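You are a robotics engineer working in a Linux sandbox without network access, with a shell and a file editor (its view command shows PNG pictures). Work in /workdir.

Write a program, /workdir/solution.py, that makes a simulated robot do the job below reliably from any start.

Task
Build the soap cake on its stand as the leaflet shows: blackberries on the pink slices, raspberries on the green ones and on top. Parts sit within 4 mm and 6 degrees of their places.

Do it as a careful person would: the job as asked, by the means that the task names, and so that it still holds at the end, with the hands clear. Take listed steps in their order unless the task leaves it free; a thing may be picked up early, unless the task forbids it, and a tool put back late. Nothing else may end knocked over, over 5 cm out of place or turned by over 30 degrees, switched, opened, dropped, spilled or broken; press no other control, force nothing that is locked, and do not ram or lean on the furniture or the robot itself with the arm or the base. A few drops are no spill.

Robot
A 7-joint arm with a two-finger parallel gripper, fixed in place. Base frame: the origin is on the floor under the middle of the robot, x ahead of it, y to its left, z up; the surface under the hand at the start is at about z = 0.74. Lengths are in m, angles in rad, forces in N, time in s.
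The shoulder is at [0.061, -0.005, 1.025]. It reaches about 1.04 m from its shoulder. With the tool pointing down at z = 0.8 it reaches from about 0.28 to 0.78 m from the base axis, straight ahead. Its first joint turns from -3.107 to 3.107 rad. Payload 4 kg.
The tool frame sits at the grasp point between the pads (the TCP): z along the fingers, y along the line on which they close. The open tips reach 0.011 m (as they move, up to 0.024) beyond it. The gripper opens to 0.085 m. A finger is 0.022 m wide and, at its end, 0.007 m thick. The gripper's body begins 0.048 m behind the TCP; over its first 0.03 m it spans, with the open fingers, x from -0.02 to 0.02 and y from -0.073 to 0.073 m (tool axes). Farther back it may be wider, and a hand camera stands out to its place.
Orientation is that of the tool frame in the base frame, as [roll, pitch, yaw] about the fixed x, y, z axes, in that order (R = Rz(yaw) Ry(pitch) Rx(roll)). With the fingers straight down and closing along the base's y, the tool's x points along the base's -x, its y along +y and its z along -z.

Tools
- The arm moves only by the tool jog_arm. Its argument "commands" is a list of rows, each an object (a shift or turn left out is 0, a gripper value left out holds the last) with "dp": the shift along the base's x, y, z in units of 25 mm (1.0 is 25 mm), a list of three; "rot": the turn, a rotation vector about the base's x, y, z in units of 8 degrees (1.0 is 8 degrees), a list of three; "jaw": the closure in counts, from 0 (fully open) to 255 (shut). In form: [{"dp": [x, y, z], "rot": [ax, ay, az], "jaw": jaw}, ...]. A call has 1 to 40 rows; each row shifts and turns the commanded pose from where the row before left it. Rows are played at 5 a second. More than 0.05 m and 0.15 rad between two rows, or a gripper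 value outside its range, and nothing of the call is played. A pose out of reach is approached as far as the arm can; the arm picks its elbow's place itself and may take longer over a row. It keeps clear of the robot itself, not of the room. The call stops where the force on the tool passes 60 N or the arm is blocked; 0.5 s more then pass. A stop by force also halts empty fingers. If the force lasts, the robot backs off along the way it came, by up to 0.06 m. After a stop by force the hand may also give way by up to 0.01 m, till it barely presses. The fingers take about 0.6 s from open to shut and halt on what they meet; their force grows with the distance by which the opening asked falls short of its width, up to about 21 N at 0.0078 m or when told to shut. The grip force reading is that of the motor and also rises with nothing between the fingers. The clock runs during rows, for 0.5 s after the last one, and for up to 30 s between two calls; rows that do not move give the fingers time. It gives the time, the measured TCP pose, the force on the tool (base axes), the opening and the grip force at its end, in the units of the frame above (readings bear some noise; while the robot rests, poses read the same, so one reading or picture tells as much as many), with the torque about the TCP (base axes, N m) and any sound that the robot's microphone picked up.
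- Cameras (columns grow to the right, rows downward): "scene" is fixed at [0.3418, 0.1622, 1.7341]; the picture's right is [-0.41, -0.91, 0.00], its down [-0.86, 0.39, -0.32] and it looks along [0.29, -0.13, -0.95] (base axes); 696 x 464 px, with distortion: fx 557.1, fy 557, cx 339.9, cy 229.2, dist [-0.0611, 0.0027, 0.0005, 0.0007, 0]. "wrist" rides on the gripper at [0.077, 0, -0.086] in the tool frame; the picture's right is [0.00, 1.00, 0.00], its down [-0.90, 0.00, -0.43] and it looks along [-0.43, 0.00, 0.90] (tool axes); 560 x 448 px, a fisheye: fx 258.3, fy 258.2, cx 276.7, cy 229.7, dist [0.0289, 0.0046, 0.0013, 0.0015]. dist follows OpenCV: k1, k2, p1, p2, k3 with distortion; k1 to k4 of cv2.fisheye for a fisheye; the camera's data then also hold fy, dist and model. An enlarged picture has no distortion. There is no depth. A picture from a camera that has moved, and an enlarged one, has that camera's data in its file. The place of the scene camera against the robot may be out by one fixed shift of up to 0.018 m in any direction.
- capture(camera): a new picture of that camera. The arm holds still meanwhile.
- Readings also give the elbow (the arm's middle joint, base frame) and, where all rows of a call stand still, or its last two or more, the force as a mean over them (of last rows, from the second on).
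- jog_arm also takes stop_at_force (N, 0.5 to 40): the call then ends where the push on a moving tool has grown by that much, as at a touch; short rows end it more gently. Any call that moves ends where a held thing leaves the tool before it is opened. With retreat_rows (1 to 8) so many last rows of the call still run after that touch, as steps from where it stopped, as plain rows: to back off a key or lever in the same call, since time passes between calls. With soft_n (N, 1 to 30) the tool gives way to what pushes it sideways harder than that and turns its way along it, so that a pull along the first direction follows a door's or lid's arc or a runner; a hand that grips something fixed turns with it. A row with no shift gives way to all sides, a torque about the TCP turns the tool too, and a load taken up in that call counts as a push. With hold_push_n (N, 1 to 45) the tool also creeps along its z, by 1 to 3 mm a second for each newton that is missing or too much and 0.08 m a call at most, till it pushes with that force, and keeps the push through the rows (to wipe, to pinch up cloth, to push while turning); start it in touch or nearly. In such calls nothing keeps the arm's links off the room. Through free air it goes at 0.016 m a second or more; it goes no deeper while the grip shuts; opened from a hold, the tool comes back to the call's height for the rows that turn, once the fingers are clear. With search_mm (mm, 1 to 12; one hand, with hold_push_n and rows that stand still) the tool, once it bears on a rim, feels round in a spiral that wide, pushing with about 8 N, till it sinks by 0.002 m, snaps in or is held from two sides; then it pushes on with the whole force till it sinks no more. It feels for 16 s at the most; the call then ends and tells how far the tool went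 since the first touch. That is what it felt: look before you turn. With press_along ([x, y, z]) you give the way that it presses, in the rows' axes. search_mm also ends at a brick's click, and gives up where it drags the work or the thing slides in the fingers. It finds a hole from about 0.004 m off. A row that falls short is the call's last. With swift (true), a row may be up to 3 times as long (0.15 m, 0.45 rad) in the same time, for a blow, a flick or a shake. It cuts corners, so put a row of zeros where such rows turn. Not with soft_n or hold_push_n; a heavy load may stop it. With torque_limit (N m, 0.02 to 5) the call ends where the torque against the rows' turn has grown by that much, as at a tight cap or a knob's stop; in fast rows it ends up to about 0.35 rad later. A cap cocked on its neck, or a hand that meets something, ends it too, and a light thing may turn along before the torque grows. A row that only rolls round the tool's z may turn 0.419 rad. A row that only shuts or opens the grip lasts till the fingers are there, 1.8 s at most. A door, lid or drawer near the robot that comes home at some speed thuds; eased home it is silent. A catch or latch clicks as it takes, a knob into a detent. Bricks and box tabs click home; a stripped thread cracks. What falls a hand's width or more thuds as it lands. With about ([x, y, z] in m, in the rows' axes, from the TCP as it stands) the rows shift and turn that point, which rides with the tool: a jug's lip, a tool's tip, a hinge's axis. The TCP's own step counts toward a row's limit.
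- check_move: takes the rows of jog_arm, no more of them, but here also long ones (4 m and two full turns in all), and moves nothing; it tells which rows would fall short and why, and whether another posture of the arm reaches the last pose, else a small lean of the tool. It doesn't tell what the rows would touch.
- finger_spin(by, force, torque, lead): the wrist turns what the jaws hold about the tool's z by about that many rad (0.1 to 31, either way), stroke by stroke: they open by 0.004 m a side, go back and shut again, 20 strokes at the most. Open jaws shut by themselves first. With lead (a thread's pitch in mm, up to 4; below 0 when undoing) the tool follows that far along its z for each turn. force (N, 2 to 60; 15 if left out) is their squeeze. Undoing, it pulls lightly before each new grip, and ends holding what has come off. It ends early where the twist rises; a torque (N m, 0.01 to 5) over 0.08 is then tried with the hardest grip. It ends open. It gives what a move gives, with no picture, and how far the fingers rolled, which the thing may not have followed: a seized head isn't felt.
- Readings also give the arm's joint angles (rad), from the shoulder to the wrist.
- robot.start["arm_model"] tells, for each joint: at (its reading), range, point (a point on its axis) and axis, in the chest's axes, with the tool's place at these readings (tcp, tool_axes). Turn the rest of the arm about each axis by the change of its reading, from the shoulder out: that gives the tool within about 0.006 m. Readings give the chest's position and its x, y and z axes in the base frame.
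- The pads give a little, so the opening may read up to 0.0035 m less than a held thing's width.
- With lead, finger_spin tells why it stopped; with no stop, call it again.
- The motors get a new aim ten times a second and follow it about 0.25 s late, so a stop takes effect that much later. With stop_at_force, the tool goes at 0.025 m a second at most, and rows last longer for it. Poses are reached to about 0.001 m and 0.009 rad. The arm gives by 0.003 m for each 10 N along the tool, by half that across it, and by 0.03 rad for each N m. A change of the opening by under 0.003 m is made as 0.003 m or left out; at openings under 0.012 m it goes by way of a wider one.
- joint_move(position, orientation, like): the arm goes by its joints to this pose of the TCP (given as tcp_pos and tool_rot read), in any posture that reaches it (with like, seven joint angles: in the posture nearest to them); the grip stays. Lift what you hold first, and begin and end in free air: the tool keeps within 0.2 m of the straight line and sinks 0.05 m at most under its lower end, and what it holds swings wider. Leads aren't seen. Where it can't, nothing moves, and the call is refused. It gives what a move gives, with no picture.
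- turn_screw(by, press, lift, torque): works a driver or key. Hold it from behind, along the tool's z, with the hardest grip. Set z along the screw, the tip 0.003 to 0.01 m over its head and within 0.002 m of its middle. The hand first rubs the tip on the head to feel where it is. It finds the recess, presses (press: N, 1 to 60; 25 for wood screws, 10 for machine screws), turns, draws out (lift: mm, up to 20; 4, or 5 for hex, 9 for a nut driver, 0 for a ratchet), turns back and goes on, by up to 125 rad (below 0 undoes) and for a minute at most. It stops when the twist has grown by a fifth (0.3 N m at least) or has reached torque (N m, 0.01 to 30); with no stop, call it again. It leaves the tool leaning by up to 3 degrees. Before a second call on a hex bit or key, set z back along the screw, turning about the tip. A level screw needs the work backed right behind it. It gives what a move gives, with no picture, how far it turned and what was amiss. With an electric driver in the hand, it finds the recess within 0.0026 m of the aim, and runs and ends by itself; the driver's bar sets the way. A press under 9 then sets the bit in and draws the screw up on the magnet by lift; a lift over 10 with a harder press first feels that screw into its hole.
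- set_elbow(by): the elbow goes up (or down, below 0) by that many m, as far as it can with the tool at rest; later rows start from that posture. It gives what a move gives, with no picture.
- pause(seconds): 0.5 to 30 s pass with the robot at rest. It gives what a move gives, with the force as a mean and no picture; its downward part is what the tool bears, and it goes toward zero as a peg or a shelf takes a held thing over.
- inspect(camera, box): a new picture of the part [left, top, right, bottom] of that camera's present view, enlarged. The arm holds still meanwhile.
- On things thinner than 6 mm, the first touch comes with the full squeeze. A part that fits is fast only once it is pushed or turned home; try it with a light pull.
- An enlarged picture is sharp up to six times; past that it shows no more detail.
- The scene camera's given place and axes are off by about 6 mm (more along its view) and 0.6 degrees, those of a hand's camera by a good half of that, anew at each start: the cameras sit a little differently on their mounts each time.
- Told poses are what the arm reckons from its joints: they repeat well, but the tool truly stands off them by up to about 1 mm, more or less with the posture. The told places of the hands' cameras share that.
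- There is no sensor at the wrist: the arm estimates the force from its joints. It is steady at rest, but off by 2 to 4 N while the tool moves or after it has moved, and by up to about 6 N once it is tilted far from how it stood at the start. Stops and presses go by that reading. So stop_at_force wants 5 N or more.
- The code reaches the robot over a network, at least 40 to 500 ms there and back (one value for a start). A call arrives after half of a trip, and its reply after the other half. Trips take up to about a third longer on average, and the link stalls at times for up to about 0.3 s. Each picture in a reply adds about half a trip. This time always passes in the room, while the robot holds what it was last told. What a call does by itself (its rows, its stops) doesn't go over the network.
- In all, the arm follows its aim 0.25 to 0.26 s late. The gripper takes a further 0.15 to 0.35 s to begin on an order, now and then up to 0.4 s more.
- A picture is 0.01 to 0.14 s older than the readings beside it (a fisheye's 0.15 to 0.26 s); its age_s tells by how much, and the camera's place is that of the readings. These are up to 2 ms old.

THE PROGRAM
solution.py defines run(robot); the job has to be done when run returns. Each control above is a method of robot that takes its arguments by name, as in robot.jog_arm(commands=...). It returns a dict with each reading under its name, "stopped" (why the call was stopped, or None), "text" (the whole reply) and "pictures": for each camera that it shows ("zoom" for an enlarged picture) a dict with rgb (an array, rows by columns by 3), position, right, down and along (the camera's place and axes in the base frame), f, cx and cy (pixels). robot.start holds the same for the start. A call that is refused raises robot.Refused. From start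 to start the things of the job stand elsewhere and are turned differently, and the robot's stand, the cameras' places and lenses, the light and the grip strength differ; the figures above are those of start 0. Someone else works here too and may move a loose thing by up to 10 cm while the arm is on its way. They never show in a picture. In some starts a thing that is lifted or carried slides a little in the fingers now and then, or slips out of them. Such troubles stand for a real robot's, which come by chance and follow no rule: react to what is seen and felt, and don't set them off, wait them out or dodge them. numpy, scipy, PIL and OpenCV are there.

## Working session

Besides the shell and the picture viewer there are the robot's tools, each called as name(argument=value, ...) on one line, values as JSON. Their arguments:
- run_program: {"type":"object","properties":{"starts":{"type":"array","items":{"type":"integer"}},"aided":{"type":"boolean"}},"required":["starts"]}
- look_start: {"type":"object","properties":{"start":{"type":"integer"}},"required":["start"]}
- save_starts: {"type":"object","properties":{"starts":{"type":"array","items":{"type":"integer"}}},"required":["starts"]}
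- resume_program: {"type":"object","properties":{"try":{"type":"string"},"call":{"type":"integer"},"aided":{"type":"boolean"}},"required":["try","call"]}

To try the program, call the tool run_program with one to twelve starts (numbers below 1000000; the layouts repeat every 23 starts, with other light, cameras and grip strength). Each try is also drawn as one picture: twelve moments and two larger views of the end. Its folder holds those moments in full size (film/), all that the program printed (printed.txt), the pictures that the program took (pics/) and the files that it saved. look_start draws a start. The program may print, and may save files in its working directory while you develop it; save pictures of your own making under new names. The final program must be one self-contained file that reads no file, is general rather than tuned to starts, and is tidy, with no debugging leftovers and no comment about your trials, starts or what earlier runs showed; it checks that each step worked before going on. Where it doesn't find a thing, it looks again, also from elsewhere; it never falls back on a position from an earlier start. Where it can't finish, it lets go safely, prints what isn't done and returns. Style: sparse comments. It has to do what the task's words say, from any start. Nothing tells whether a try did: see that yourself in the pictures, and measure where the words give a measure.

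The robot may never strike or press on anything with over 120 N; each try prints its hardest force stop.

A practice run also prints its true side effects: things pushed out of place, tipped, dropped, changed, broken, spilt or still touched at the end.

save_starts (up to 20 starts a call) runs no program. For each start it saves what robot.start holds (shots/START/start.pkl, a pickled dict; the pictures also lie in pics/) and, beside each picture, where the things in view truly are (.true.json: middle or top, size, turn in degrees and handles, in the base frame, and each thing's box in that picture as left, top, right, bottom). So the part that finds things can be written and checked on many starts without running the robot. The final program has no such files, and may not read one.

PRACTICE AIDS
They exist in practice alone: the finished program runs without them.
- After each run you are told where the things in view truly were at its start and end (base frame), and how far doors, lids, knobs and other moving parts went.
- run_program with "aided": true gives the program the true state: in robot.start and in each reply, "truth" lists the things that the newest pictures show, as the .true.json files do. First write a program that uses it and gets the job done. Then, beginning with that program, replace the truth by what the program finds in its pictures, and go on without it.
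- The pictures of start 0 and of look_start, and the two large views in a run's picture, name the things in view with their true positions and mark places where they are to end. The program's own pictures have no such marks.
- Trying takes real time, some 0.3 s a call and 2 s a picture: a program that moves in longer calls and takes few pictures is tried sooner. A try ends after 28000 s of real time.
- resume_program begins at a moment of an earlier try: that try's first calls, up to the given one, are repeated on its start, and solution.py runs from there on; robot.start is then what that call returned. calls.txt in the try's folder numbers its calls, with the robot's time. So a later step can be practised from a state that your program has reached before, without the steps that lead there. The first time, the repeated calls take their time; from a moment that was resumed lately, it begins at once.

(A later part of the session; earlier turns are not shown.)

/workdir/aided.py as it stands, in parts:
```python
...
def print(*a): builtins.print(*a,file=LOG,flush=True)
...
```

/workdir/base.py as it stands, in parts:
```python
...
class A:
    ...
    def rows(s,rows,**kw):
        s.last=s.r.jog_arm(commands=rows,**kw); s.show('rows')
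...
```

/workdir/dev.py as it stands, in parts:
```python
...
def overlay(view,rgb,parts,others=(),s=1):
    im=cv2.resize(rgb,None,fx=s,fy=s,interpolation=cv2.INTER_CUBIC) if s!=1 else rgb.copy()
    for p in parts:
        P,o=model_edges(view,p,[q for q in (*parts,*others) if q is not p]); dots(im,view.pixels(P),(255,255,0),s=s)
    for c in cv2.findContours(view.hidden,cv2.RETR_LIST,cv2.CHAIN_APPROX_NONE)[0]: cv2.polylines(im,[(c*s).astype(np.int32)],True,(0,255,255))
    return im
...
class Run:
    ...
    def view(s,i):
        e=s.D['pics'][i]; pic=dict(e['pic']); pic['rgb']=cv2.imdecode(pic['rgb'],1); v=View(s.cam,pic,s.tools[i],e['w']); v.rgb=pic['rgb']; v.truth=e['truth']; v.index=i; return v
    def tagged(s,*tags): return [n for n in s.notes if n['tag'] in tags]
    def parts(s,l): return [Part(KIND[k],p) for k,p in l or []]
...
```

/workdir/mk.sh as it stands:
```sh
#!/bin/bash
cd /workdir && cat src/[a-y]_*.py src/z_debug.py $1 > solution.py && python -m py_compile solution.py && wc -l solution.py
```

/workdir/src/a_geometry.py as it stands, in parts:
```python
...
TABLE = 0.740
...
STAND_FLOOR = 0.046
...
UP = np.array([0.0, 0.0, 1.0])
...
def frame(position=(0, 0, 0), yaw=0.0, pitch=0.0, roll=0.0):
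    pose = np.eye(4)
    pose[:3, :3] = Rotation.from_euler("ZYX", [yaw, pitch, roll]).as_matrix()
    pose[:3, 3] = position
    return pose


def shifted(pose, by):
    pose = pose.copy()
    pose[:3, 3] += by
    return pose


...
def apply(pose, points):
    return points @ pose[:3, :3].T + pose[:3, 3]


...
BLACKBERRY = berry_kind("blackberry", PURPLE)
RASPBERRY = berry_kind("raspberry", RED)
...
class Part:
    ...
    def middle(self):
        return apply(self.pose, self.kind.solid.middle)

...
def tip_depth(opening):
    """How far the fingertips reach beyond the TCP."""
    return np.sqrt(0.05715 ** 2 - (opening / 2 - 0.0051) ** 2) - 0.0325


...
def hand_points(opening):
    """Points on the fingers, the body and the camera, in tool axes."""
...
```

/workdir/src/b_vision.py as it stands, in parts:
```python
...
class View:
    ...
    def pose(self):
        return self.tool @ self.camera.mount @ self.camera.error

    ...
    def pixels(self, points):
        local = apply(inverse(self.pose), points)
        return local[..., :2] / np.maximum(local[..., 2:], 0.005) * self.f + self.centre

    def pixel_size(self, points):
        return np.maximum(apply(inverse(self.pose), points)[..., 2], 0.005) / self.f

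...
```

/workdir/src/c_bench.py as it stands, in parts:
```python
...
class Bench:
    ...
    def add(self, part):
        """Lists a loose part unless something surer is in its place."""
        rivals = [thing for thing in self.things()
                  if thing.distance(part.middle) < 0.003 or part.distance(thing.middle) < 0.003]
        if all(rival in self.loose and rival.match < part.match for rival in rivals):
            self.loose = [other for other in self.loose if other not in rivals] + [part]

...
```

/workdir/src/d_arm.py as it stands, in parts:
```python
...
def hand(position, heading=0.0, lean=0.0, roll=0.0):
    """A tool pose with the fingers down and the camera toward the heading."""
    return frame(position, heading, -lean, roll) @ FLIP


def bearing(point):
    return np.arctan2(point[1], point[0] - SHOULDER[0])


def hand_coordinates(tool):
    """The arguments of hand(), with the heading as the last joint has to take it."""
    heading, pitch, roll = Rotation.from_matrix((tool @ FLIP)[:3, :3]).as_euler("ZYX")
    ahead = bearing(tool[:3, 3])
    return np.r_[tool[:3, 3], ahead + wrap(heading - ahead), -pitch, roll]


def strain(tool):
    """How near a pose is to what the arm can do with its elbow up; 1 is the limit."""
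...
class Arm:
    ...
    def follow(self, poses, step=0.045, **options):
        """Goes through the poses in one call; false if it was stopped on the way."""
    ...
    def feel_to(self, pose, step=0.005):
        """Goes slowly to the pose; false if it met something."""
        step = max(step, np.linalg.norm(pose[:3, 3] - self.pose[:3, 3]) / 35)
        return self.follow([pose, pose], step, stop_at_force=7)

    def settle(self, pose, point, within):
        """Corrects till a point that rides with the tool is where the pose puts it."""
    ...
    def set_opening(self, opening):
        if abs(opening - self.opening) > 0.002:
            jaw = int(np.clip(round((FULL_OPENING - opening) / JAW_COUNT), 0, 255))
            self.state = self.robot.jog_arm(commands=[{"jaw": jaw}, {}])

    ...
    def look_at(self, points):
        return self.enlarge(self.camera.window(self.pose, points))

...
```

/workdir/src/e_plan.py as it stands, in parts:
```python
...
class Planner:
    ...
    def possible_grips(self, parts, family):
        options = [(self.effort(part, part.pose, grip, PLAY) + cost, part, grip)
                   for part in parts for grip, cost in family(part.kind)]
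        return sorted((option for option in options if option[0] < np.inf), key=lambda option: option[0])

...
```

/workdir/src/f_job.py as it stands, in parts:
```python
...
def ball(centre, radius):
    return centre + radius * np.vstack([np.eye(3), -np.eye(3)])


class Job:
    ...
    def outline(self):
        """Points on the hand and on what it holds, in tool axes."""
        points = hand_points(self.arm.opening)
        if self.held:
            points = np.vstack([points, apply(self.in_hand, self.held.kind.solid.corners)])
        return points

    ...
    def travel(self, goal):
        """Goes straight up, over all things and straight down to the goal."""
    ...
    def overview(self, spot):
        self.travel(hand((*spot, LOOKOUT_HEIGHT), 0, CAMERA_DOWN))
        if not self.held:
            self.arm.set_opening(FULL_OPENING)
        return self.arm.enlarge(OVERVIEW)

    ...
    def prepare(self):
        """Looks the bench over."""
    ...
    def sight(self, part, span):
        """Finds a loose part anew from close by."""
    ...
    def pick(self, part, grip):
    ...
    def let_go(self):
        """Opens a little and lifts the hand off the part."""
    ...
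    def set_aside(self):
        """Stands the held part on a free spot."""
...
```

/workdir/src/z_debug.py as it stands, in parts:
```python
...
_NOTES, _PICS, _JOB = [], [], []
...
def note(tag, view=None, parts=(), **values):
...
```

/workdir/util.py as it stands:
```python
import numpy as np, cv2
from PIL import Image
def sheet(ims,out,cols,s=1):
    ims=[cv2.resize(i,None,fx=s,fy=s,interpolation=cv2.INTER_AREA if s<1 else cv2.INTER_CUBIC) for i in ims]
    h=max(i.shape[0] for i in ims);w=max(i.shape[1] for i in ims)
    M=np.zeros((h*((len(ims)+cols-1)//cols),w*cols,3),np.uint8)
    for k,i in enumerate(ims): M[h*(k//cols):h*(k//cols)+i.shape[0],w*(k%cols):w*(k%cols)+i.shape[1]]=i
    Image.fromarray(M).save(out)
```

View /workdir/runs/012_start3/film.png

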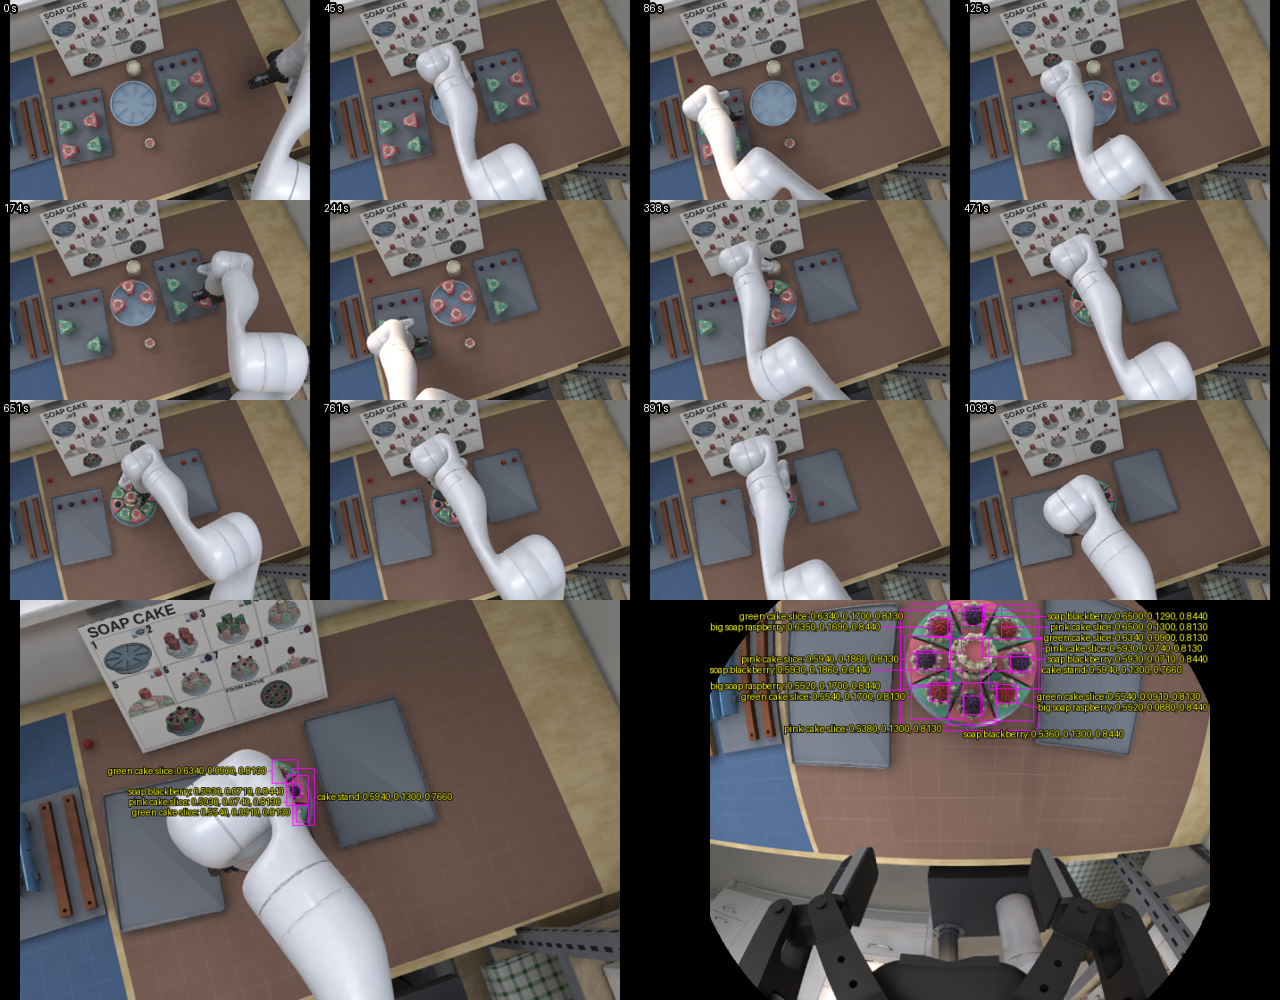

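```bash
cd /workdir && cat > calls.py <<'EOF'
from dev import *
R=Run(sys.argv[1]); a,b=int(sys.argv[2]),int(sys.argv[3])
for n in R.notes:
    if not a<=n['call']<=b: continue
    if n['tag']=='call':
        r=n['reply']; T=frame(r['tcp_pos'],*r['tool_rot'][::-1]); kw=n['kw']; rows=kw.get('commands',[])
        print(n['call'],n['name'][:5],len(rows),{k:v for k,v in kw.items() if k!='commands'},rows[0] if rows and 'jaw' in rows[0] else '',T[:3,3]*1000,np.degrees(hand_coordinates(T)[3:]),'w',round(r['grip_width']*1000,1),r['force'],(r['stopped'] or '')[:50])
    else: print('   ',n['tag'],n['view'],n['parts'] and (n['parts'][0][1][:3,3]*1000),{k:(np.round(v,2).tolist() if not isinstance(v,str) and v is not None else v) for k,v in n['values'].items()})
EOF
python calls.py 012_start3 318 334; echo; python calls.py 012_start3 460 476
```

```text
    cake 91 [594.6 130.4 740.1] {'edges': 0.89, 'shift': [0.23, 0.39, 0.01]}
    measure 91 [650.9 129.2 833. ] {'n': 1, 'edges': 0.96, 'share': 0.91, 'seen': 1.0, 'miss': [-0.61, -0.47, -0.0], 'used': 0.19}
319 set_e 0 {'by': 0.2}  [648.5 129.  907.9] [-20.8  17.6  -0.2] w 27.3 [-2.3, -2.6, -0.1] 
320 jog_a 16 {}  [678.  424.9 841.9] [40.1 17.1  0.1] w 27.3 [-3.1, -1.1, 0.9] 
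321 jog_a 2 {} {'jaw': 161} [678.  424.8 842.1] [40.1 17.1  0.1] w 31.2 [-3.1, -1.1, 1.0] 
    sight 92 [680.6 429.6 744. ] {'share': 0.99, 'edges': 0.99}
323 jog_a 8 {'stop_at_force': 7}  [678.4 427.3 807.8] [40.1 17.1  0.1] w 31.2 [-1.2, 0.3, 0.5] 
    sight 93 [680.9 429.9 744. ] {'share': 0.94, 'edges': 1.0}
325 jog_a 9 {'stop_at_force': 7}  [678.2 428.1 772.5] [39.6 17.2  0.1] w 31.2 [-3.5, -1.9, 1.8] 
    sight 94 [681.1 430.  744. ] {'share': 0.95, 'edges': 0.97}
327 jog_a 2 {} {'jaw': 255} [681.2 431.  786.9] [39.7 18.6 -0.3] w 0.0 [-2.6, -2.6, -0.6] stopped in row 2: the held thing left the tool; th
    bad grip None [] {'opening': 0.0}
328 jog_a 2 {} {'jaw': 161} [681.1 430.7 786. ] [39.7 18.5 -0.4] w 31.9 [0.2, -0.8, -0.4] 
329 jog_a 3 {}  [679.1 428.2 843.2] [40.  17.1 -0. ] w 31.9 [-3.9, -1.9, 0.3] 
    surprise None [] {'why': 'the blackberry is not held well'}
330 jog_a 14 {}  [ 610.5  380.  1049.8] [-0.1 25.6  0.2] w 31.9 [-3.3, -0.4, 0.9] 
331 jog_a 2 {} {'jaw': 0} [ 610.6  380.  1049.8] [-0.1 25.5  0.2] w 85.1 [-3.2, -0.5, 0.9] 

    cake 132 [593.8 130.  740.7] {'edges': 0.91, 'shift': [0.31, -1.01, 0.65]}
    measure 132 [649.5 130.9 787.7] {'n': 3, 'edges': 0.75, 'share': 0.9, 'seen': 0.83, 'miss': [-0.3, 1.59, 1.36], 'used': 0.48}
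    measure 132 [594.  184.3 787.8] {'n': 3, 'edges': 0.98, 'share': 0.87, 'seen': 0.79, 'miss': [-1.76, 0.52, 1.4], 'used': 0.48}
    measure 132 [538.2 131.6 787.8] {'n': 3, 'edges': 0.99, 'share': 0.91, 'seen': 0.74, 'miss': [-0.4, -0.87, 1.46], 'used': 0.38}
    measure 132 [593.5  75.1 788.1] {'n': 3, 'edges': 1.0, 'share': 0.91, 'seen': 0.83, 'miss': [-1.07, 0.45, 1.73], 'used': 0.47}
    measure 132 [633.1 169.9 787. ] {'n': 3, 'edges': 0.82, 'share': 0.86, 'seen': 0.83, 'miss': [0.04, 1.13, 0.64], 'used': 0.26}
    measure 132 [555.5 168.9 787.4] {'n': 3, 'edges': 1.0, 'share': 0.96, 'seen': 0.83, 'miss': [-1.45, 0.28, 1.08], 'used': 0.37}
    measure 132 [554.4  91.4 787.7] {'n': 3, 'edges': 0.9, 'share': 0.9, 'seen': 0.81, 'miss': [-0.82, 0.2, 1.37], 'used': 0.36}
    measure 132 [633.1  89.6 787.9] {'n': 3, 'edges': 0.95, 'share': 0.91, 'seen': 0.75, 'miss': [0.37, -0.02, 1.57], 'used': 0.4}
    measure 132 [593.8 130.1 785.8] {'n': 3, 'edges': 0.87, 'share': 0.84, 'seen': 0.44, 'miss': [-0.03, 0.07, -0.57], 'used': 0.18}
    measure 132 [594.1 130.4 854.4] {'n': 3, 'edges': 0.9, 'share': 0.88, 'seen': 1.0, 'miss': [0.31, 0.3, -0.99], 'used': 0.26}
    measure 132 [649.8 128.6 833.3] {'n': 3, 'edges': 0.97, 'share': 0.91, 'seen': 1.0, 'miss': [-0.97, -1.47, -0.11], 'used': 0.44}
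    measure 132 [593.3 185.8 832.5] {'n': 3, 'edges': 0.97, 'share': 0.91, 'seen': 1.0, 'miss': [-0.55, 0.95, -0.88], 'used': 0.35}
    measure 132 [536.  130.2 832.6] {'n': 3, 'edges': 0.98, 'share': 0.96, 'seen': 1.0, 'miss': [0.76, 1.08, -0.75], 'used': 0.38}
    measure 132 [592.2  71.6 832.7] {'n': 3, 'edges': 0.95, 'share': 0.97, 'seen': 1.0, 'miss': [1.77, -1.02, -0.7], 'used': 0.54}
    measure 132 [634.8 168.7 832.4] {'n': 3, 'edges': 1.0, 'share': 0.87, 'seen': 1.0, 'miss': [-0.81, -1.51, -0.91], 'used': 0.48}
    measure 132 [552.7 170.  833. ] {'n': 3, 'edges': 1.0, 'share': 0.93, 'seen': 1.0, 'miss': [0.82, 1.34, -0.37], 'used': 0.4}
    measure 132 [551.8  88.7 832.6] {'n': 3, 'edges': 1.0, 'share': 0.94, 'seen': 1.0, 'miss': [2.14, 0.19, -0.71], 'used': 0.57}
    measure 132 [632.9  89.4 832.6] {'n': 3, 'edges': 1.0, 'share': 0.91, 'seen': 1.0, 'miss': [-0.97, -0.34, -0.72], 'used': 0.31}
461 set_e 0 {'by': 0.2}  [594.9 133.6 950.3] [-100.8   -0.1    0.1] w 27.9 [-3.3, -0.5, -1.7] 
462 jog_a 14 {}  [704.2 292.9 896.8] [-27.9  18.   -0.2] w 27.9 [-2.8, -1.0, 1.1] 
463 jog_a 14 {}  [803.6 437.  837.5] [38.8 34.5  0.2] w 27.9 [-1.7, -2.4, 0.3] 
464 jog_a 2 {} {'jaw': 161} [803.5 437.  837.8] [38.8 34.5  0.2] w 31.2 [-1.6, -2.5, 0.4] 
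    sight 135 [810.3 446.3 740. ] {'share': 0.97, 'edges': 1.0}
466 jog_a 8 {'stop_at_force': 7}  [804.3 441.4 803.4] [38.8 34.4  0.2] w 31.2 [-2.9, -2.2, 1.0] 
    sight 136 [810.2 446.3 740. ] {'share': 0.93, 'edges': 1.0}
468 jog_a 9 {'stop_at_force': 7}  [804.9 441.9 768.6] [39.3 34.2 -0.1] w 31.2 [-1.8, -3.6, 0.2] 
    sight 137 [810.3 446.3 740. ] {'share': 0.93, 'edges': 1.0}
470 jog_a 2 {} {'jaw': 255} [804.8 442.1 768.8] [39.3 34.2 -0.1] w 0.0 [-0.6, -2.1, -0.6] stopped in row 2: the held thing left the tool; th
    bad grip None [] {'opening': 0.0}
471 jog_a 2 {} {'jaw': 161} [804.9 442.  769. ] [39.3 34.2 -0.1] w 31.9 [-0.6, -2.1, -0.6] 
472 jog_a 3 {}  [804.7 441.9 838.5] [39.3 34.2 -0.1] w 31.9 [-1.5, -2.9, -3.5] 
    surprise None [] {'why': 'the raspberry is not held well'}
473 jog_a 15 {}  [ 659.8  379.6 1049.4] [-0.1 25.5 -0. ] w 31.9 [-0.9, -0.7, -0.6] 
474 jog_a 2 {} {'jaw': 0} [ 659.8  379.6 1049.2] [-0.  25.5 -0. ] w 85.1 [-0.9, -0.7, -0.6] Traceback (most recent call last):
  File "/workdir/calls.py", line 8, in <module>
    else: print('   ',n['tag'],n['view'],n['parts'] and (n['parts'][0][1][:3,3]*1000),{k:(np.round(v,2).tolist() if not isinstance(v,str) and v is not None else v) for k,v in n['values'].items()})
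                                                                                          ~~~~~~~~^^^^^
    return _wrapfunc(a, 'round', decimals=decimals, out=out)
    return _wrapit(obj, method, *args, **kwds)
    result = getattr(arr, method)(*args, **kwds)
numpy._core._exceptions._UFuncOutputCastingError: Cannot cast ufunc 'multiply' output from dtype('float64') to dtype('bool') with casting rule 'same_kind'
Traceback (most recent call last):
  File "/workdir/calls.py", line 8, in <module>
    else: print('   ',n['tag'],n['view'],n['parts'] and (n['parts'][0][1][:3,3]*1000),{k:(np.round(v,2).tolist() if not isinstance(v,str) and v is not None else v) for k,v in n['values'].items()})
                                                                                          ~~~~~~~~^^^^^
numpy._core._exceptions._UFuncOutputCastingError: Cannot cast ufunc 'multiply' output from dtype('float64') to dtype('bool') with casting rule 'same_kind'
```

```bash
cd /workdir && sed -i 's/np.round(v,2).tolist() if not isinstance(v,str) and v is not None else v/np.round(v,2).tolist() if not isinstance(v,(str,bool)) and v is not None else v/' calls.py && python - <<'EOF'
import json,glob
for f in glob.glob('/workdir/shots/3/pics/*.true.json')[:1]:
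    T=json.load(open(f)); T=T if isinstance(T,list) else T.get('things',T)
    seen=set()
    for t in T:
        if t['name'] not in seen: seen.add(t['name']); print(t)
EOF
for r in 012_start1 012_start2 012_start3 012_start4; do echo == $r; awk '/gripped/{g=$0} /held v.*berry/{print g; print; f=1} f&&/ put /{print} f&&/measure.*n=1/{print; f=0} /aside/{print;f=0}' runs/$r/log.txt | sed -e 's/  */ /g' -e 's/free=None //' -e 's/ pitch=.*//' -e 's/\[[0-9., -]*,[^]]*\]//' -e 's/ entry.*//' -e 's/seen=[0-9.]* //' -e 's/^c[0-9]* \(held\|put\|measure\)/  /' -e 's/blackberry\|raspberry\|opening=\|edges=\|share=\| n=1//g' | tr '\n' '|' | sed -e 's/|c/\nc/g' -e 's/  */ /g' | cut -c1-210; echo; done
```

```text
{'name': 'cake stand', 'centre': [0.594, 0.13, 0.766], 'size': [0.188, 0.188, 0.052], 'yaw': -90.0, 'tilt': 0, 'foot_top_z': [0.74, 0.792], 'box': [442, 199, 518, 293]}
{'name': 'pink cake slice', 'centre': [0.489, 0.42, 0.771], 'size': [0.052, 0.06, 0.054], 'yaw': 85.0, 'tilt': 0, 'foot_top_z': [0.744, 0.798], 'box': [557, 188, 583, 221]}
{'name': 'soap blackberry', 'centre': [0.68, 0.429, 0.754], 'size': [0.021, 0.021, 0.021], 'yaw': -95.0, 'tilt': 0, 'foot_top_z': [0.744, 0.765], 'box': [533, 263, 542, 273]}
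{'name': 'green cake slice', 'centre': [0.585, 0.411, 0.771], 'size': [0.052, 0.06, 0.054], 'yaw': 85.0, 'tilt': 0, 'foot_top_z': [0.744, 0.798], 'box': [542, 226, 568, 257]}
{'name': 'big soap raspberry', 'centre': [0.671, 0.329, 0.754], 'size': [0.021, 0.021, 0.021], 'yaw': -95.0, 'tilt': 0, 'foot_top_z': [0.744, 0.765], 'box': [513, 263, 523, 273]}
== 012_start1
c274 gripped 0.0195 slack=[0.7 -0.7 -0.1] lean=0| v77 0.81 0.96 shift=[-0.9 0.5 -0.6]| short=[-0.4 0.5 0.3]| v78 0.92 0.95 miss=[0.6 0.0 -0.0] used=0.14
c291 gripped 0.0208 slack=[0.7 0.4 0.8] lean=0| v82 0.89 0.98 shift=[-0.4 0.4 -0.3]| short=[-0.5 0.2 0.8]| v83 0.98 0.93 miss=[0.9 0.1 -0.0] used=0.22
c310 gripped 0.0208 slack=[0.1 0.9 1.2] lean=0.30| v87 0.78 0.70 shift=[5.5 1.0 4.3]| short=[-0.1 -0.3 0.6]| v88 0.86 0.94 miss=[0.4 4.7 0.0] used=1.18
c336 gripped 0.0195 slack=[-0.2 0.7 0.6] lean=0.30| v95 0.78 0.79 shift=[-1.4 -2.3 -1.2]| short=[0.0 0.5 -0.4]| v96 0.93 0.83 miss=[1.0 0.7 -0.0] used=0.31
c427 gripped 0.0208 slack=[0.1 0.3 0.3] lean=0| v121 0.94 0.70 shift=[0.7 2.2 0.5]| short=[1.0 0.4 2.4]| v122 0.91 0.92 miss=[-3.0 1.9 -0.0] used=0.89
c453 gripped 0.0195 slack=[0.3 -0.7 0.6] lean=1.49e-08| v129 0.91 0.62 shift=[-1.6 -0.1 -1.2]
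c453 gripped 0.0195 slack=[0.3 -0.7 0.6] lean=1.49e-08| v130 0.90 0.82 shift=[0.1 0.0 0.1]
c463 aside tilt=0.26
c483 gripped 0.0191 slack=[-0.1 0.1 0.3] lean=1.49e-08| v137 0.95 0.86 shift=[0.6 0.0 0.4]| short=[-0.2 0.1 -0.4]| v138 0.75 0.98 miss=[0.6 -0.1 0.0] used=0.17
c512 gripped 0.0208 slack=[-0.5 0.9 0.3] lean=0| v145 0.97 0.88 shift=[0.0 0.5 0.0]| short=[0.5 0.3 -0.1]| v146 1.00 0.92 miss=[-0.3 0.7 0.0] used=0.20
c529 gripped 0.0208 slack=[0.4 0.6 -0.1] lean=0| v150 0.95 0.91 shift=[0.1 0.4 0.1]| short=[0.2 0.2 -0.7]| v151 1.00 0.92 miss=[-0.5 0.0 -0.0] used=0.11
c546 gripped 0.0208 slack=[0.2 0.3 0.1] lean=0.15| v155 0.99 0.87 shift=[0.4 -0.2 0.3]| short=[0.8 -0.7 0.0]| v156 1.00 0.87 miss=[0.6 1.6 0.0] used=0.42
c562 gripped 0.0195 slack=[-0.2 0.0 0.2] lean=0.15| v160 1.00 0.82 shift=[0.1 0.4 0.1]| short=[-0.1 0.1 -0.2]| v161 1.00 0.85 miss=[0.1 -0.5 0.0] used=0.12
c589 gripped 0.0208 slack=[1.1 0.0 -0.1] lean=1.49e-08| v168 0.92 0.90 shift=[-0.0 0.2 -0.0]| short=[0.4 -0.3 0.2]| v169 1.00 0.92 miss=[0.1 -0.4 -0.0] used=0.11|

== 012_start2
c322 gripped 0.0207 slack=[0.8 0.4 0.4] lean=0| v91 0.90 0.91 shift=[-0.4 0.0 -0.3]| short=[0.1 0.1 -0.4]| v92 0.92 0.96 miss=[0.4 -0.4 -0.0] used=0.14
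c341 gripped 0.0207 slack=[0.6 -0.2 0.2] lean=0| v96 0.77 0.96 shift=[-0.1 -0.2 -0.1]| short=[0.2 -0.1 -0.1]| v97 0.91 0.99 miss=[-1.1 -0.7 -0.0] used=0.32
c356 gripped 0.0207 slack=[0.4 0.5 0.7] lean=0.15| v101 0.90 0.94 shift=[-0.4 -0.7 -0.3]| short=[-0.3 0.2 0.8]| v102 0.98 0.98 miss=[-1.0 0.1 -0.0] used=0.24
c399 gripped 0.0207 slack=[0.5 0.4 -0.3] lean=0.30| v114 0.78 0.71 shift=[-1.9 -1.2 -1.5]
c399 gripped 0.0207 slack=[0.5 0.4 -0.3] lean=0.30| v115 0.96 0.93 shift=[2.1 1.1 1.7]
c408 aside tilt=0.12
c428 gripped 0.0207 slack=[0.7 0.1 -0.1] lean=1.49e-08| v122 0.81 0.97 shift=[-0.4 -0.1 -0.3]| short=[-0.2 -0.2 0.6]| v123 0.89 0.95 miss=[1.3 -0.1 -0.0] used=0.32
c456 gripped 0.0207 slack=[-0.0 -0.1 1.2] lean=1.49e-08| v130 0.86 0.95 shift=[0.0 -0.3 0.0]| short=[0.0 0.2 -0.0]| v131 0.99 0.98 miss=[-0.4 -0.6 0.0] used=0.18
c473 gripped 0.0207 slack=[0.3 -0.5 0.2] lean=0| v135 0.94 0.97 shift=[0.0 -0.1 0.0]| short=[-0.1 0.2 0.7]| v136 1.00 0.95 miss=[-0.8 0.6 -0.0] used=0.24
c488 gripped 0.0196 slack=[-0.5 0.5 -0.1] lean=0.15| v140 0.87 0.88 shift=[0.9 -0.1 0.7]| short=[-0.4 0.0 0.3]| v141 1.00 0.92 miss=[0.3 -0.0 0.0] used=0.0838
c504 gripped 0.0207 slack=[0.3 0.4 0.5] lean=0.15| v145 0.99 0.93 shift=[-0.2 -0.4 -0.2]| short=[0.1 -0.2 -0.4]| v146 1.00 0.91 miss=[0.3 0.0 0.0] used=0.07005
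c533 gripped 0.0207 slack=[0.8 0.3 0.3] lean=0.15| v153 0.77 0.95 shift=[-0.2 -0.5 -0.2]| short=[0.3 -0.2 0.6]| v154 0.89 0.95 miss=[-0.2 -0.7 -0.0] used=0.19|

== 012_start3
c268 gripped 0.0196 slack=[1.0 0.0 0.8] lean=0| v76 0.90 0.97 shift=[-0.5 -0.1 -0.4]| short=[-0.4 0.3 0.2]| v77 0.97 0.97 miss=[-0.2 0.6 -0.0] used=0.17
c295 gripped 0.0209 slack=[0.7 0.3 -0.5] lean=1.49e-08| v85 0.93 0.91 shift=[-0.2 -0.3 -0.2]| short=[0.5 -0.0 0.3]| v86 0.90 0.96 miss=[0.9 -0.7 -0.0] used=0.28
c310 gripped 0.0196 slack=[-0.3 0.2 0.3] lean=0.30| v90 0.93 0.88 shift=[-0.4 -0.5 -0.3]| short=[0.3 -0.5 0.3]| v91 0.96 0.91 miss=[-0.6 -0.5 -0.0] used=0.19
c340 gripped 0.0196 slack=[0.1 0.8 0.0] lean=0.45| v99 0.82 0.78 shift=[0.2 -1.3 0.1]| short=[0.0 -0.5 0.5]| v100 0.95 0.90 miss=[1.0 1.0 0.0] used=0.35
c368 gripped 0.0196 slack=[0.4 -0.4 0.5] lean=0| v107 0.90 0.91 shift=[0.6 -0.5 0.5]| short=[-0.1 -0.1 -0.7]| v108 0.98 0.91 miss=[0.5 1.0 0.0] used=0.28
c384 gripped 0.0209 slack=[-0.3 -0.0 0.5] lean=1.49e-08| v112 0.93 0.94 shift=[-0.1 -0.3 -0.1]| short=[0.3 0.7 -0.1]| v113 1.00 0.93 miss=[-0.6 -0.2 0.0] used=0.15
c399 gripped 0.0209 slack=[0.5 0.6 -1.0] lean=1.49e-08| v117 0.83 0.87 shift=[-2.7 0.1 -2.2]
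c399 gripped 0.0209 slack=[0.5 0.6 -1.0] lean=1.49e-08| v118 0.85 0.91 shift=[0.0 0.2 0.0]
c407 aside tilt=0.29
c426 gripped 0.0209 slack=[0.4 0.3 -0.5] lean=1.49e-08| v125 0.97 0.90 shift=[-0.3 0.0 -0.3]| short=[-0.5 -0.2 -0.6]| v126 1.00 0.92 miss=[1.1 -0.1 -0.0] used=0.28
c442 gripped 0.0196 slack=[0.2 0.5 0.5] lean=0.15| v130 0.90 0.90 shift=[-0.1 -0.6 -0.1]| short=[0.9 -0.3 -0.4]| v131 1.00 0.94 miss=[0.2 -0.9 0.0] used=0.24|

== 012_start4
c360 gripped 0.0209 slack=[0.3 0.5 0.7] lean=0| v102 0.90 0.99 shift=[-0.6 0.2 -0.4]| short=[-0.8 0.5 0.8]| v103 0.99 0.97 miss=[-1.1 0.8 -0.0] used=0.34
c376 gripped 0.0192 slack=[0.9 -0.1 0.5] lean=0| v107 0.88 0.99 shift=[-0.3 0.1 -0.2]| short=[-0.3 0.3 0.4]| v108 0.98 0.96 miss=[0.2 -0.0 -0.0] used=0.05702
c393 gripped 0.0197 slack=[-0.7 -0.0 1.6] lean=0.15| v112 0.95 0.90 shift=[-0.1 0.1 -0.1]| short=[0.0 0.0 0.2]| v113 0.98 0.97 miss=[1.2 -0.8 -0.0] used=0.35
c409 gripped 0.0173 slack=[-2.5 0.7 4.6] lean=0.30| v117 0.79 0.96 shift=[3.9 1.1 3.0]| short=[0.4 0.8 -0.8]| v118 0.90 0.93 miss=[-0.1 -1.0 -0.0] used=0.26
c437 gripped 0.0209 slack=[0.5 0.0 -0.5] lean=1.49e-08| v125 0.92 0.95 shift=[-0.0 0.2 -0.0]| short=[-0.2 -0.1 0.0]| v126 1.00 0.94 miss=[-0.8 0.2 0.0] used=0.21
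c453 gripped 0.0209 slack=[0.1 0.5 -0.1] lean=1.49e-08| v130 0.90 0.95 shift=[0.1 0.1 0.1]| short=[-0.4 -0.4 -0.1]| v131 1.00 0.96 miss=[-0.7 -0.8 0.0] used=0.26
c468 gripped 0.0197 slack=[-0.4 -0.1 0.1] lean=0.15| v135 0.99 0.88 shift=[-0.5 -0.1 -0.4]| short=[-0.5 0.2 0.4]| v136 1.00 0.84 miss=[0.1 -0.2 0.0] used=0.05495
c486 gripped 0.0209 slack=[0.2 -0.1 1.1] lean=0| v140 0.96 0.91 shift=[-0.3 0.3 -0.2]| short=[0.1 0.1 -0.1]| v141 0.99 0.93 miss=[1.4 -0.7 -0.0] used=0.38
c512 gripped 0.0175 slack=[0.1 -0.1 0.2] lean=1.49e-08| v148 0.96 0.90 shift=[0.7 -0.0 0.5]| short=[0.7 0.1 0.3]| v149 1.00 0.93 miss=[0.2 -0.4 0.0] used=0.11
c541 gripped 0.0211 slack=[0.3 1.2 -0.3] lean=0.45| v156 0.93 0.94 shift=[0.3 -0.0 0.2]| short=[0.0 -0.4 -0.4]| v157 0.94 0.88 miss=[0.2 -0.4 -0.0] used=0.09781|
```

```bash
cd /workdir && cat > t15.py <<'EOF'
from dev import *
# truth of the cake at each three-view check
for run in sys.argv[1:]:
    R=Run(run); last=None
    M=[n for n in R.tagged('measure') if n['values']['n']==3]
    vs=sorted({n['view'] for n in M})
    for v in vs:
        T={tuple(t['centre']):t for k in range(3) for t in R.D['pics'][v+k]['truth'] or []}.values(); out=[]
        for n in M:
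            if n['view']!=v or 'berry' not in n['parts'][0][0]: continue
            p=n['parts'][0][1][:3,3]; t=min(T,key=lambda t:np.linalg.norm(np.array(t['centre'])-p-[0,0,0.0105]))
            e=(p+[0,0,0.0105]-t['centre'])*1000
            if np.linalg.norm(e)<12 and (np.linalg.norm(e[:2])>1.6 or t['tilt'] or n['values']['used']>0.6): out.append(f"e={e} tilt={t['tilt']} z={t['centre'][2]} used={n['values']['used']:.2f}")
        if out: print(run,v,out)
EOF
python t15.py 012_start{1..4}; cat > t16.py <<'EOF'
from dev import *
R=Run('012_start4'); ims=[]
n=[n for n in R.tagged('misplaced')][-1]; p=R.parts(n['parts'])[0]
def crop(v,p,r=70):
    im=overlay(v,v.rgb,[p]); u=v.pixels(p.middle).astype(int); r=int(0.024/v.pixel_size(p.middle)); im=np.pad(im,((200,200),(200,200),(0,0))); return cv2.resize(im[u[1]+200-r:u[1]+200+r,u[0]+200-r:u[0]+200+r],(260,260),interpolation=cv2.INTER_CUBIC)
for i in (141,142,143,144): ims.append(crop(R.view(i),p))
R=Run('012_start1')
for n in R.tagged('held','measure','locate'):
    if n['view'] in (87,88,101,121,122,129) : ims.append(crop(R.view(n['view']),R.parts(n['parts'])[0]))
for run,vs in (('012_start2',(114,115)),('012_start3',(117,118)),('012_start4',(117,))):
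    R=Run(run)
    for n in R.tagged('held'):
        if n['view'] in vs: ims.append(crop(R.view(n['view']),R.parts(n['parts'])[0]))
sheet(ims,'tmp/a.png',5)
EOF
python t16.py
```

```text
012_start1 89 ['e=[-1.9  0.4  0.8] tilt=66 z=0.846 used=1.37']
012_start1 123 ['e=[-1.3 -0.   2. ] tilt=89 z=0.844 used=0.84']
012_start1 139 ['e=[-0.1  0.8 -1. ] tilt=105 z=0.843 used=0.49']
012_start1 162 ['e=[-0.5  0.7 -0.3] tilt=105 z=0.843 used=0.29', 'e=[ 0.1  0.8 -1.4] tilt=0 z=0.844 used=0.70']
012_start1 170 ['e=[-0.1  0.7 -1.6] tilt=105 z=0.843 used=0.61', 'e=[ 0.2  1.  -1.5] tilt=0 z=0.844 used=0.69']
012_start2 124 ['e=[ 0.2  1.  -0.5] tilt=0 z=0.844 used=0.60']
012_start2 147 ['e=[ 0.4  0.4 -0.7] tilt=0 z=0.844 used=0.65']
012_start2 155 ['e=[ 0.4  0.2 -0.7] tilt=0 z=0.844 used=0.60']
012_start4 142 ['e=[-3.  -0.8  0. ] tilt=0 z=0.844 used=1.13']
```

View /workdir/tmp/a.png

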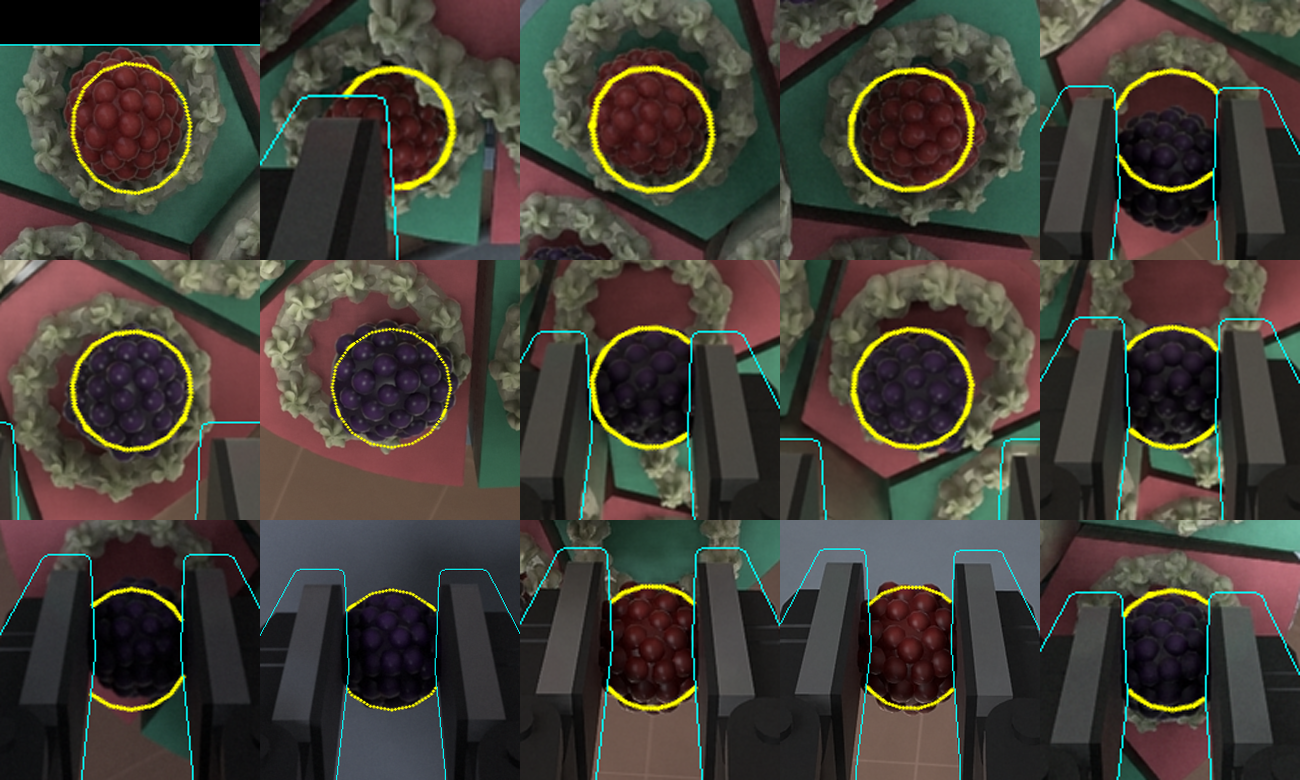

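```bash
cd /workdir && cat > x1.py <<'EOF'


def shots(job, part, tag):
    arm = job.arm
    for heading, lean in ((0, 0.44), (0, -0.35), (1.3, -0.35), (2.6, -0.35), (-2.6, -0.35), (-1.3, -0.35)):
        tool = hand((0, 0, 0), bearing(part.middle) + heading, lean)
        tool = shifted(tool, part.middle - apply(tool @ arm.camera.mount, np.array([0, 0, 0.15])))
        if strain(tool) > 1.05:
            continue
        job.travel(tool)
        note(tag, arm.look_at(ball(part.middle, 0.015)), [part])


def truth_of(job, part):
    view = job.arm.look_at(ball(part.middle, 0.05))
    t = min(_PICS[-1]["truth"], key=lambda t: np.linalg.norm(np.array(t["centre"]) - part.middle))
    return t


def _run(robot):
    job = Job(robot)
    job.prepare()
    arm, bench = job.arm, job.bench
    for kind, spot in ((BLACKBERRY, (0.42, 0.02, TABLE)), (RASPBERRY, (0.42, -0.06, TABLE))):
        part = min((p for p in bench.loose if p.kind is kind), key=lambda p: np.linalg.norm(p.middle[:2]))
        job.pick(*job.planner.possible_grips([part], top_grips)[0][1:])
        bench.free_spot = lambda near: np.array(spot)
        job.set_aside()
        job.overview(spot[:2])
        shots(job, part, "upright")
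        for z in (0.0015, 0.003, 0.005, 0.007, 0.009, 0.011, 0.013):
            grip = hand((0, 0, z + tip_depth(0.02)), 0)
            arm.set_opening(0.032)
            part.pose = frame(part.pose[:3, 3])
            job.travel(shifted(part.pose @ grip, 0.03 * UP))
            job.sight(part, 0.012)
            arm.feel_to(part.pose @ grip)
            arm.settle(part.pose @ grip, np.zeros(3), 0.0006)
            z0 = arm.pose[2, 3]
            arm.set_opening(0)
            note("probe", z=(z0 - TABLE - tip_depth(0.02)) * 1000, opening=arm.opening, rose=(arm.pose[2, 3] - z0) * 1000)
            arm.set_opening(0.032)
            arm.follow([shifted(arm.pose, 0.03 * UP)] * 2)
            t = truth_of(job, part)
            note("truth", c=np.array(t["centre"]) * 1000, tilt=t["tilt"], yaw=t["yaw"])
            if t["tilt"] > 10:
                break
        if t["tilt"] < 10:
            grip = hand((0, 0, 0.002), 0, -0.6) @ frame((-0.009, 0, -tip_depth(0.02)))
            grip = shifted(grip, (0.0015 - apply(grip, hand_points(0.02))[:, 2].min()) * UP)
            job.pick(part, grip)
            tool = hand(arm.pose[:3, 3] + 0.05 * UP, 0, 0.8)
            job.travel(tool)
            lowest = apply(tool, job.outline())[:, 2].min()
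            arm.feel_to(shifted(tool, (TABLE + 0.002 - lowest) * UP))
            job.let_go()
            t = truth_of(job, part)
            note("truth", c=np.array(t["centre"]) * 1000, tilt=t["tilt"], yaw=t["yaw"])
        part.pose = frame(np.r_[t["centre"][:2], TABLE])
        if part not in bench.loose:
            bench.loose.append(part)
        job.overview(spot[:2])
        shots(job, part, "lying")
EOF
./mk.sh x1.py
```

```text
1741 solution.py
```

run_program(starts=[0], aided=true)

```text
start 0: the program ran to its end; ended at 106 s after 52 calls; force stops 0; side effects: none; picture: runs/013_start0/film.png
truly, at the start (base frame, m): cake stand middle [0.55, 0.033, 0.766], turned -98.0 degrees; pink cake slice middle [0.532, 0.317, 0.771], turned 90.0 degrees; soap blackberry middle [0.722, 0.343, 0.754], turned -90.0 degrees; green cake slice middle [0.629, 0.317, 0.771], turned 90.0 degrees; big soap raspberry middle [0.722, 0.243, 0.754], turned -90.0 degrees; pink cake slice middle [0.532, -0.29, 0.771], turned -84.0 degrees; soap blackberry middle [0.722, 0.293, 0.754], turned -90.0 degrees; green cake slice middle [0.618, -0.183, 0.771], turned 96.0 degrees; big soap raspberry middle [0.722, 0.193, 0.754], turned -90.0 degrees; pink cake slice middle [0.629, -0.28, 0.771], turned -84.0 degrees; soap blackberry middle [0.708, -0.147, 0.754], turned -84.0 degrees; green cake slice middle [0.522, -0.193, 0.771], turned 96.0 degrees; big soap raspberry middle [0.719, -0.246, 0.754], turned -84.0 degrees; pink cake slice middle [0.629, 0.219, 0.771], turned -90.0 degrees; soap blackberry middle [0.713, -0.197, 0.754], turned -84.0 degrees; green cake slice middle [0.532, 0.219, 0.771], turned -90.0 degrees
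truly, at the end (base frame, m): cake stand middle [0.527, 0.034, 0.766], turned -95.0 degrees; pink cake slice middle [0.532, 0.317, 0.771], turned 90.0 degrees; soap blackberry middle [0.722, 0.343, 0.754], turned -90.0 degrees; green cake slice middle [0.629, 0.317, 0.771], turned 90.0 degrees; big soap raspberry middle [0.722, 0.243, 0.754], turned -90.0 degrees; pink cake slice middle [0.532, -0.29, 0.771], turned -84.0 degrees; soap blackberry middle [0.722, 0.293, 0.754], turned -90.0 degrees; green cake slice middle [0.618, -0.183, 0.771], turned 96.0 degrees; big soap raspberry middle [0.722, 0.193, 0.754], turned -90.0 degrees; pink cake slice middle [0.629, -0.28, 0.771], turned -84.0 degrees; soap blackberry middle [0.419, 0.02, 0.75], turned -165.0 degrees; green cake slice middle [0.522, -0.193, 0.771], turned 96.0 degrees; big soap raspberry middle [0.719, -0.246, 0.754], turned -84.0 degrees; pink cake slice middle [0.629, 0.219, 0.771], turned -90.0 degrees; soap blackberry middle [0.713, -0.197, 0.754], turned -84.0 degrees; green cake slice middle [0.532, 0.219, 0.771], turned -90.0 degrees
CRASH
```

```bash
cd /workdir && tail -22 runs/013_start0/log.txt | cut -c1-170; python calls.py 013_start0 44 53
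```

```text
c24 calibrated v5 stand [549.9, 33.3, 766.1] edges=1.00 yaw=-8.50
c28 sight v10 blackberry [708.0, -145.3, 754.5] share=0.95 edges=0.98
c30 sight v11 blackberry [708.0, -145.6, 754.5] share=0.91 edges=0.97
c32 sight v12 blackberry [708.0, -145.5, 754.5] share=0.92 edges=0.93
c33 gripped    opening=0.0209 slack=[0.2 0.2 0.7] lean=0
c35 held v13 blackberry [420.9, 20.2, 819.5] edges=0.83 share=0.92 free=None shift=[0.2 0.2 0.2] pitch=2.319e-10
c39 aside  blackberry [420.3, 20.0, 750.0] tilt=0.31
c44 upright v15 blackberry [420.3, 20.0, 750.5]
c46 upright v16 blackberry [420.3, 20.0, 750.5]
c49 upright v17 blackberry [420.3, 20.0, 750.5]
c52 sight v18 blackberry [419.3, 19.7, 750.5] share=0.03297 edges=0.24
Traceback (most recent call last):
  File "solution.py", line 1672, in run
    _run(_Spy(robot))
    ~~~~^^^^^^^^^^^^^
  File "solution.py", line 1714, in _run
    job.sight(part, 0.012)
    ~~~~~~~~~^^^^^^^^^^^^^
  File "solution.py", line 1350, in sight
    raise Surprise(f"the {kind.name} is not where it was")
<run_path>.Surprise: the blackberry is not where it was
calls 52 pics 19 cpu 6 sim 105.8
    upright 15 [420.3  20.  740. ] {}
45 jog_a 15 {}  [423.1  25.7 801.7] [ 77.9 -20.1   0.1] w 85.3 [-0.2, 0.4, 1.8] 
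    upright 16 [420.3  20.  740. ] {}
47 jog_a 13 {}  [421.6  18.3 823.2] [ -4.4 -19.9  -0.3] w 85.3 [0.4, 0.4, 2.3] 
48 jog_a 12 {}  [422.3  14.4 802.7] [-71.  -19.9   0.7] w 85.3 [0.4, -0.3, 5.1] 
    upright 17 [420.3  20.  740. ] {}
50 jog_a 2 {} {'jaw': 159} [429.5  14.4 806.7] [-70.8 -19.7   1.9] w 35.1 [10.9, 1.7, 10.5] 
51 jog_a 17 {}  [411.9  19.9 790.2] [-0.2 -0.5 -1.5] w 31.9 [-0.7, 0.2, 0.8] 
    sight 18 [419.3  19.7 740. ] {'share': 0.03, 'edges': 0.24}
```

```bash
cd /workdir && python - <<'EOF'
s=open('x1.py').read()
s=s.replace("for kind, spot in ((BLACKBERRY, (0.42, 0.02, TABLE)), (RASPBERRY, (0.42, -0.06, TABLE))):","""spot = bench.stand.pose[:3, 3] * [1, 1, 0] + (TABLE + STAND_FLOOR) * UP
    FLOOR = spot[2]
    bench.stand.pose = shifted(bench.stand.pose, -0.006 * UP)
    for kind in [BLACKBERRY if abs(robot.start["tcp_pos"][0] - 0.4893) < 0.001 else RASPBERRY]:""")
s=s.replace("z0 - TABLE","z0 - FLOOR").replace("(TABLE + 0.002 - lowest)","(FLOOR + 0.002 - lowest)").replace('t["centre"][:2], TABLE]','t["centre"][:2], FLOOR]')
s=s.replace("            arm.set_opening(0.032)\n            part.pose = frame(part.pose[:3, 3])\n            job.travel(shifted(part.pose @ grip, 0.03 * UP))\n","            part.pose = frame(part.pose[:3, 3])\n            job.travel(shifted(part.pose @ grip, 0.03 * UP))\n            arm.set_opening(0.032)\n")
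s=s.replace("        shots(job, part, \"upright\")\n","        shots(job, part, \"upright\")\n        job.overview(spot[:2])\n")
open('x1.py','w').write(s)
EOF
./mk.sh x1.py
```

```text
1745 solution.py
```

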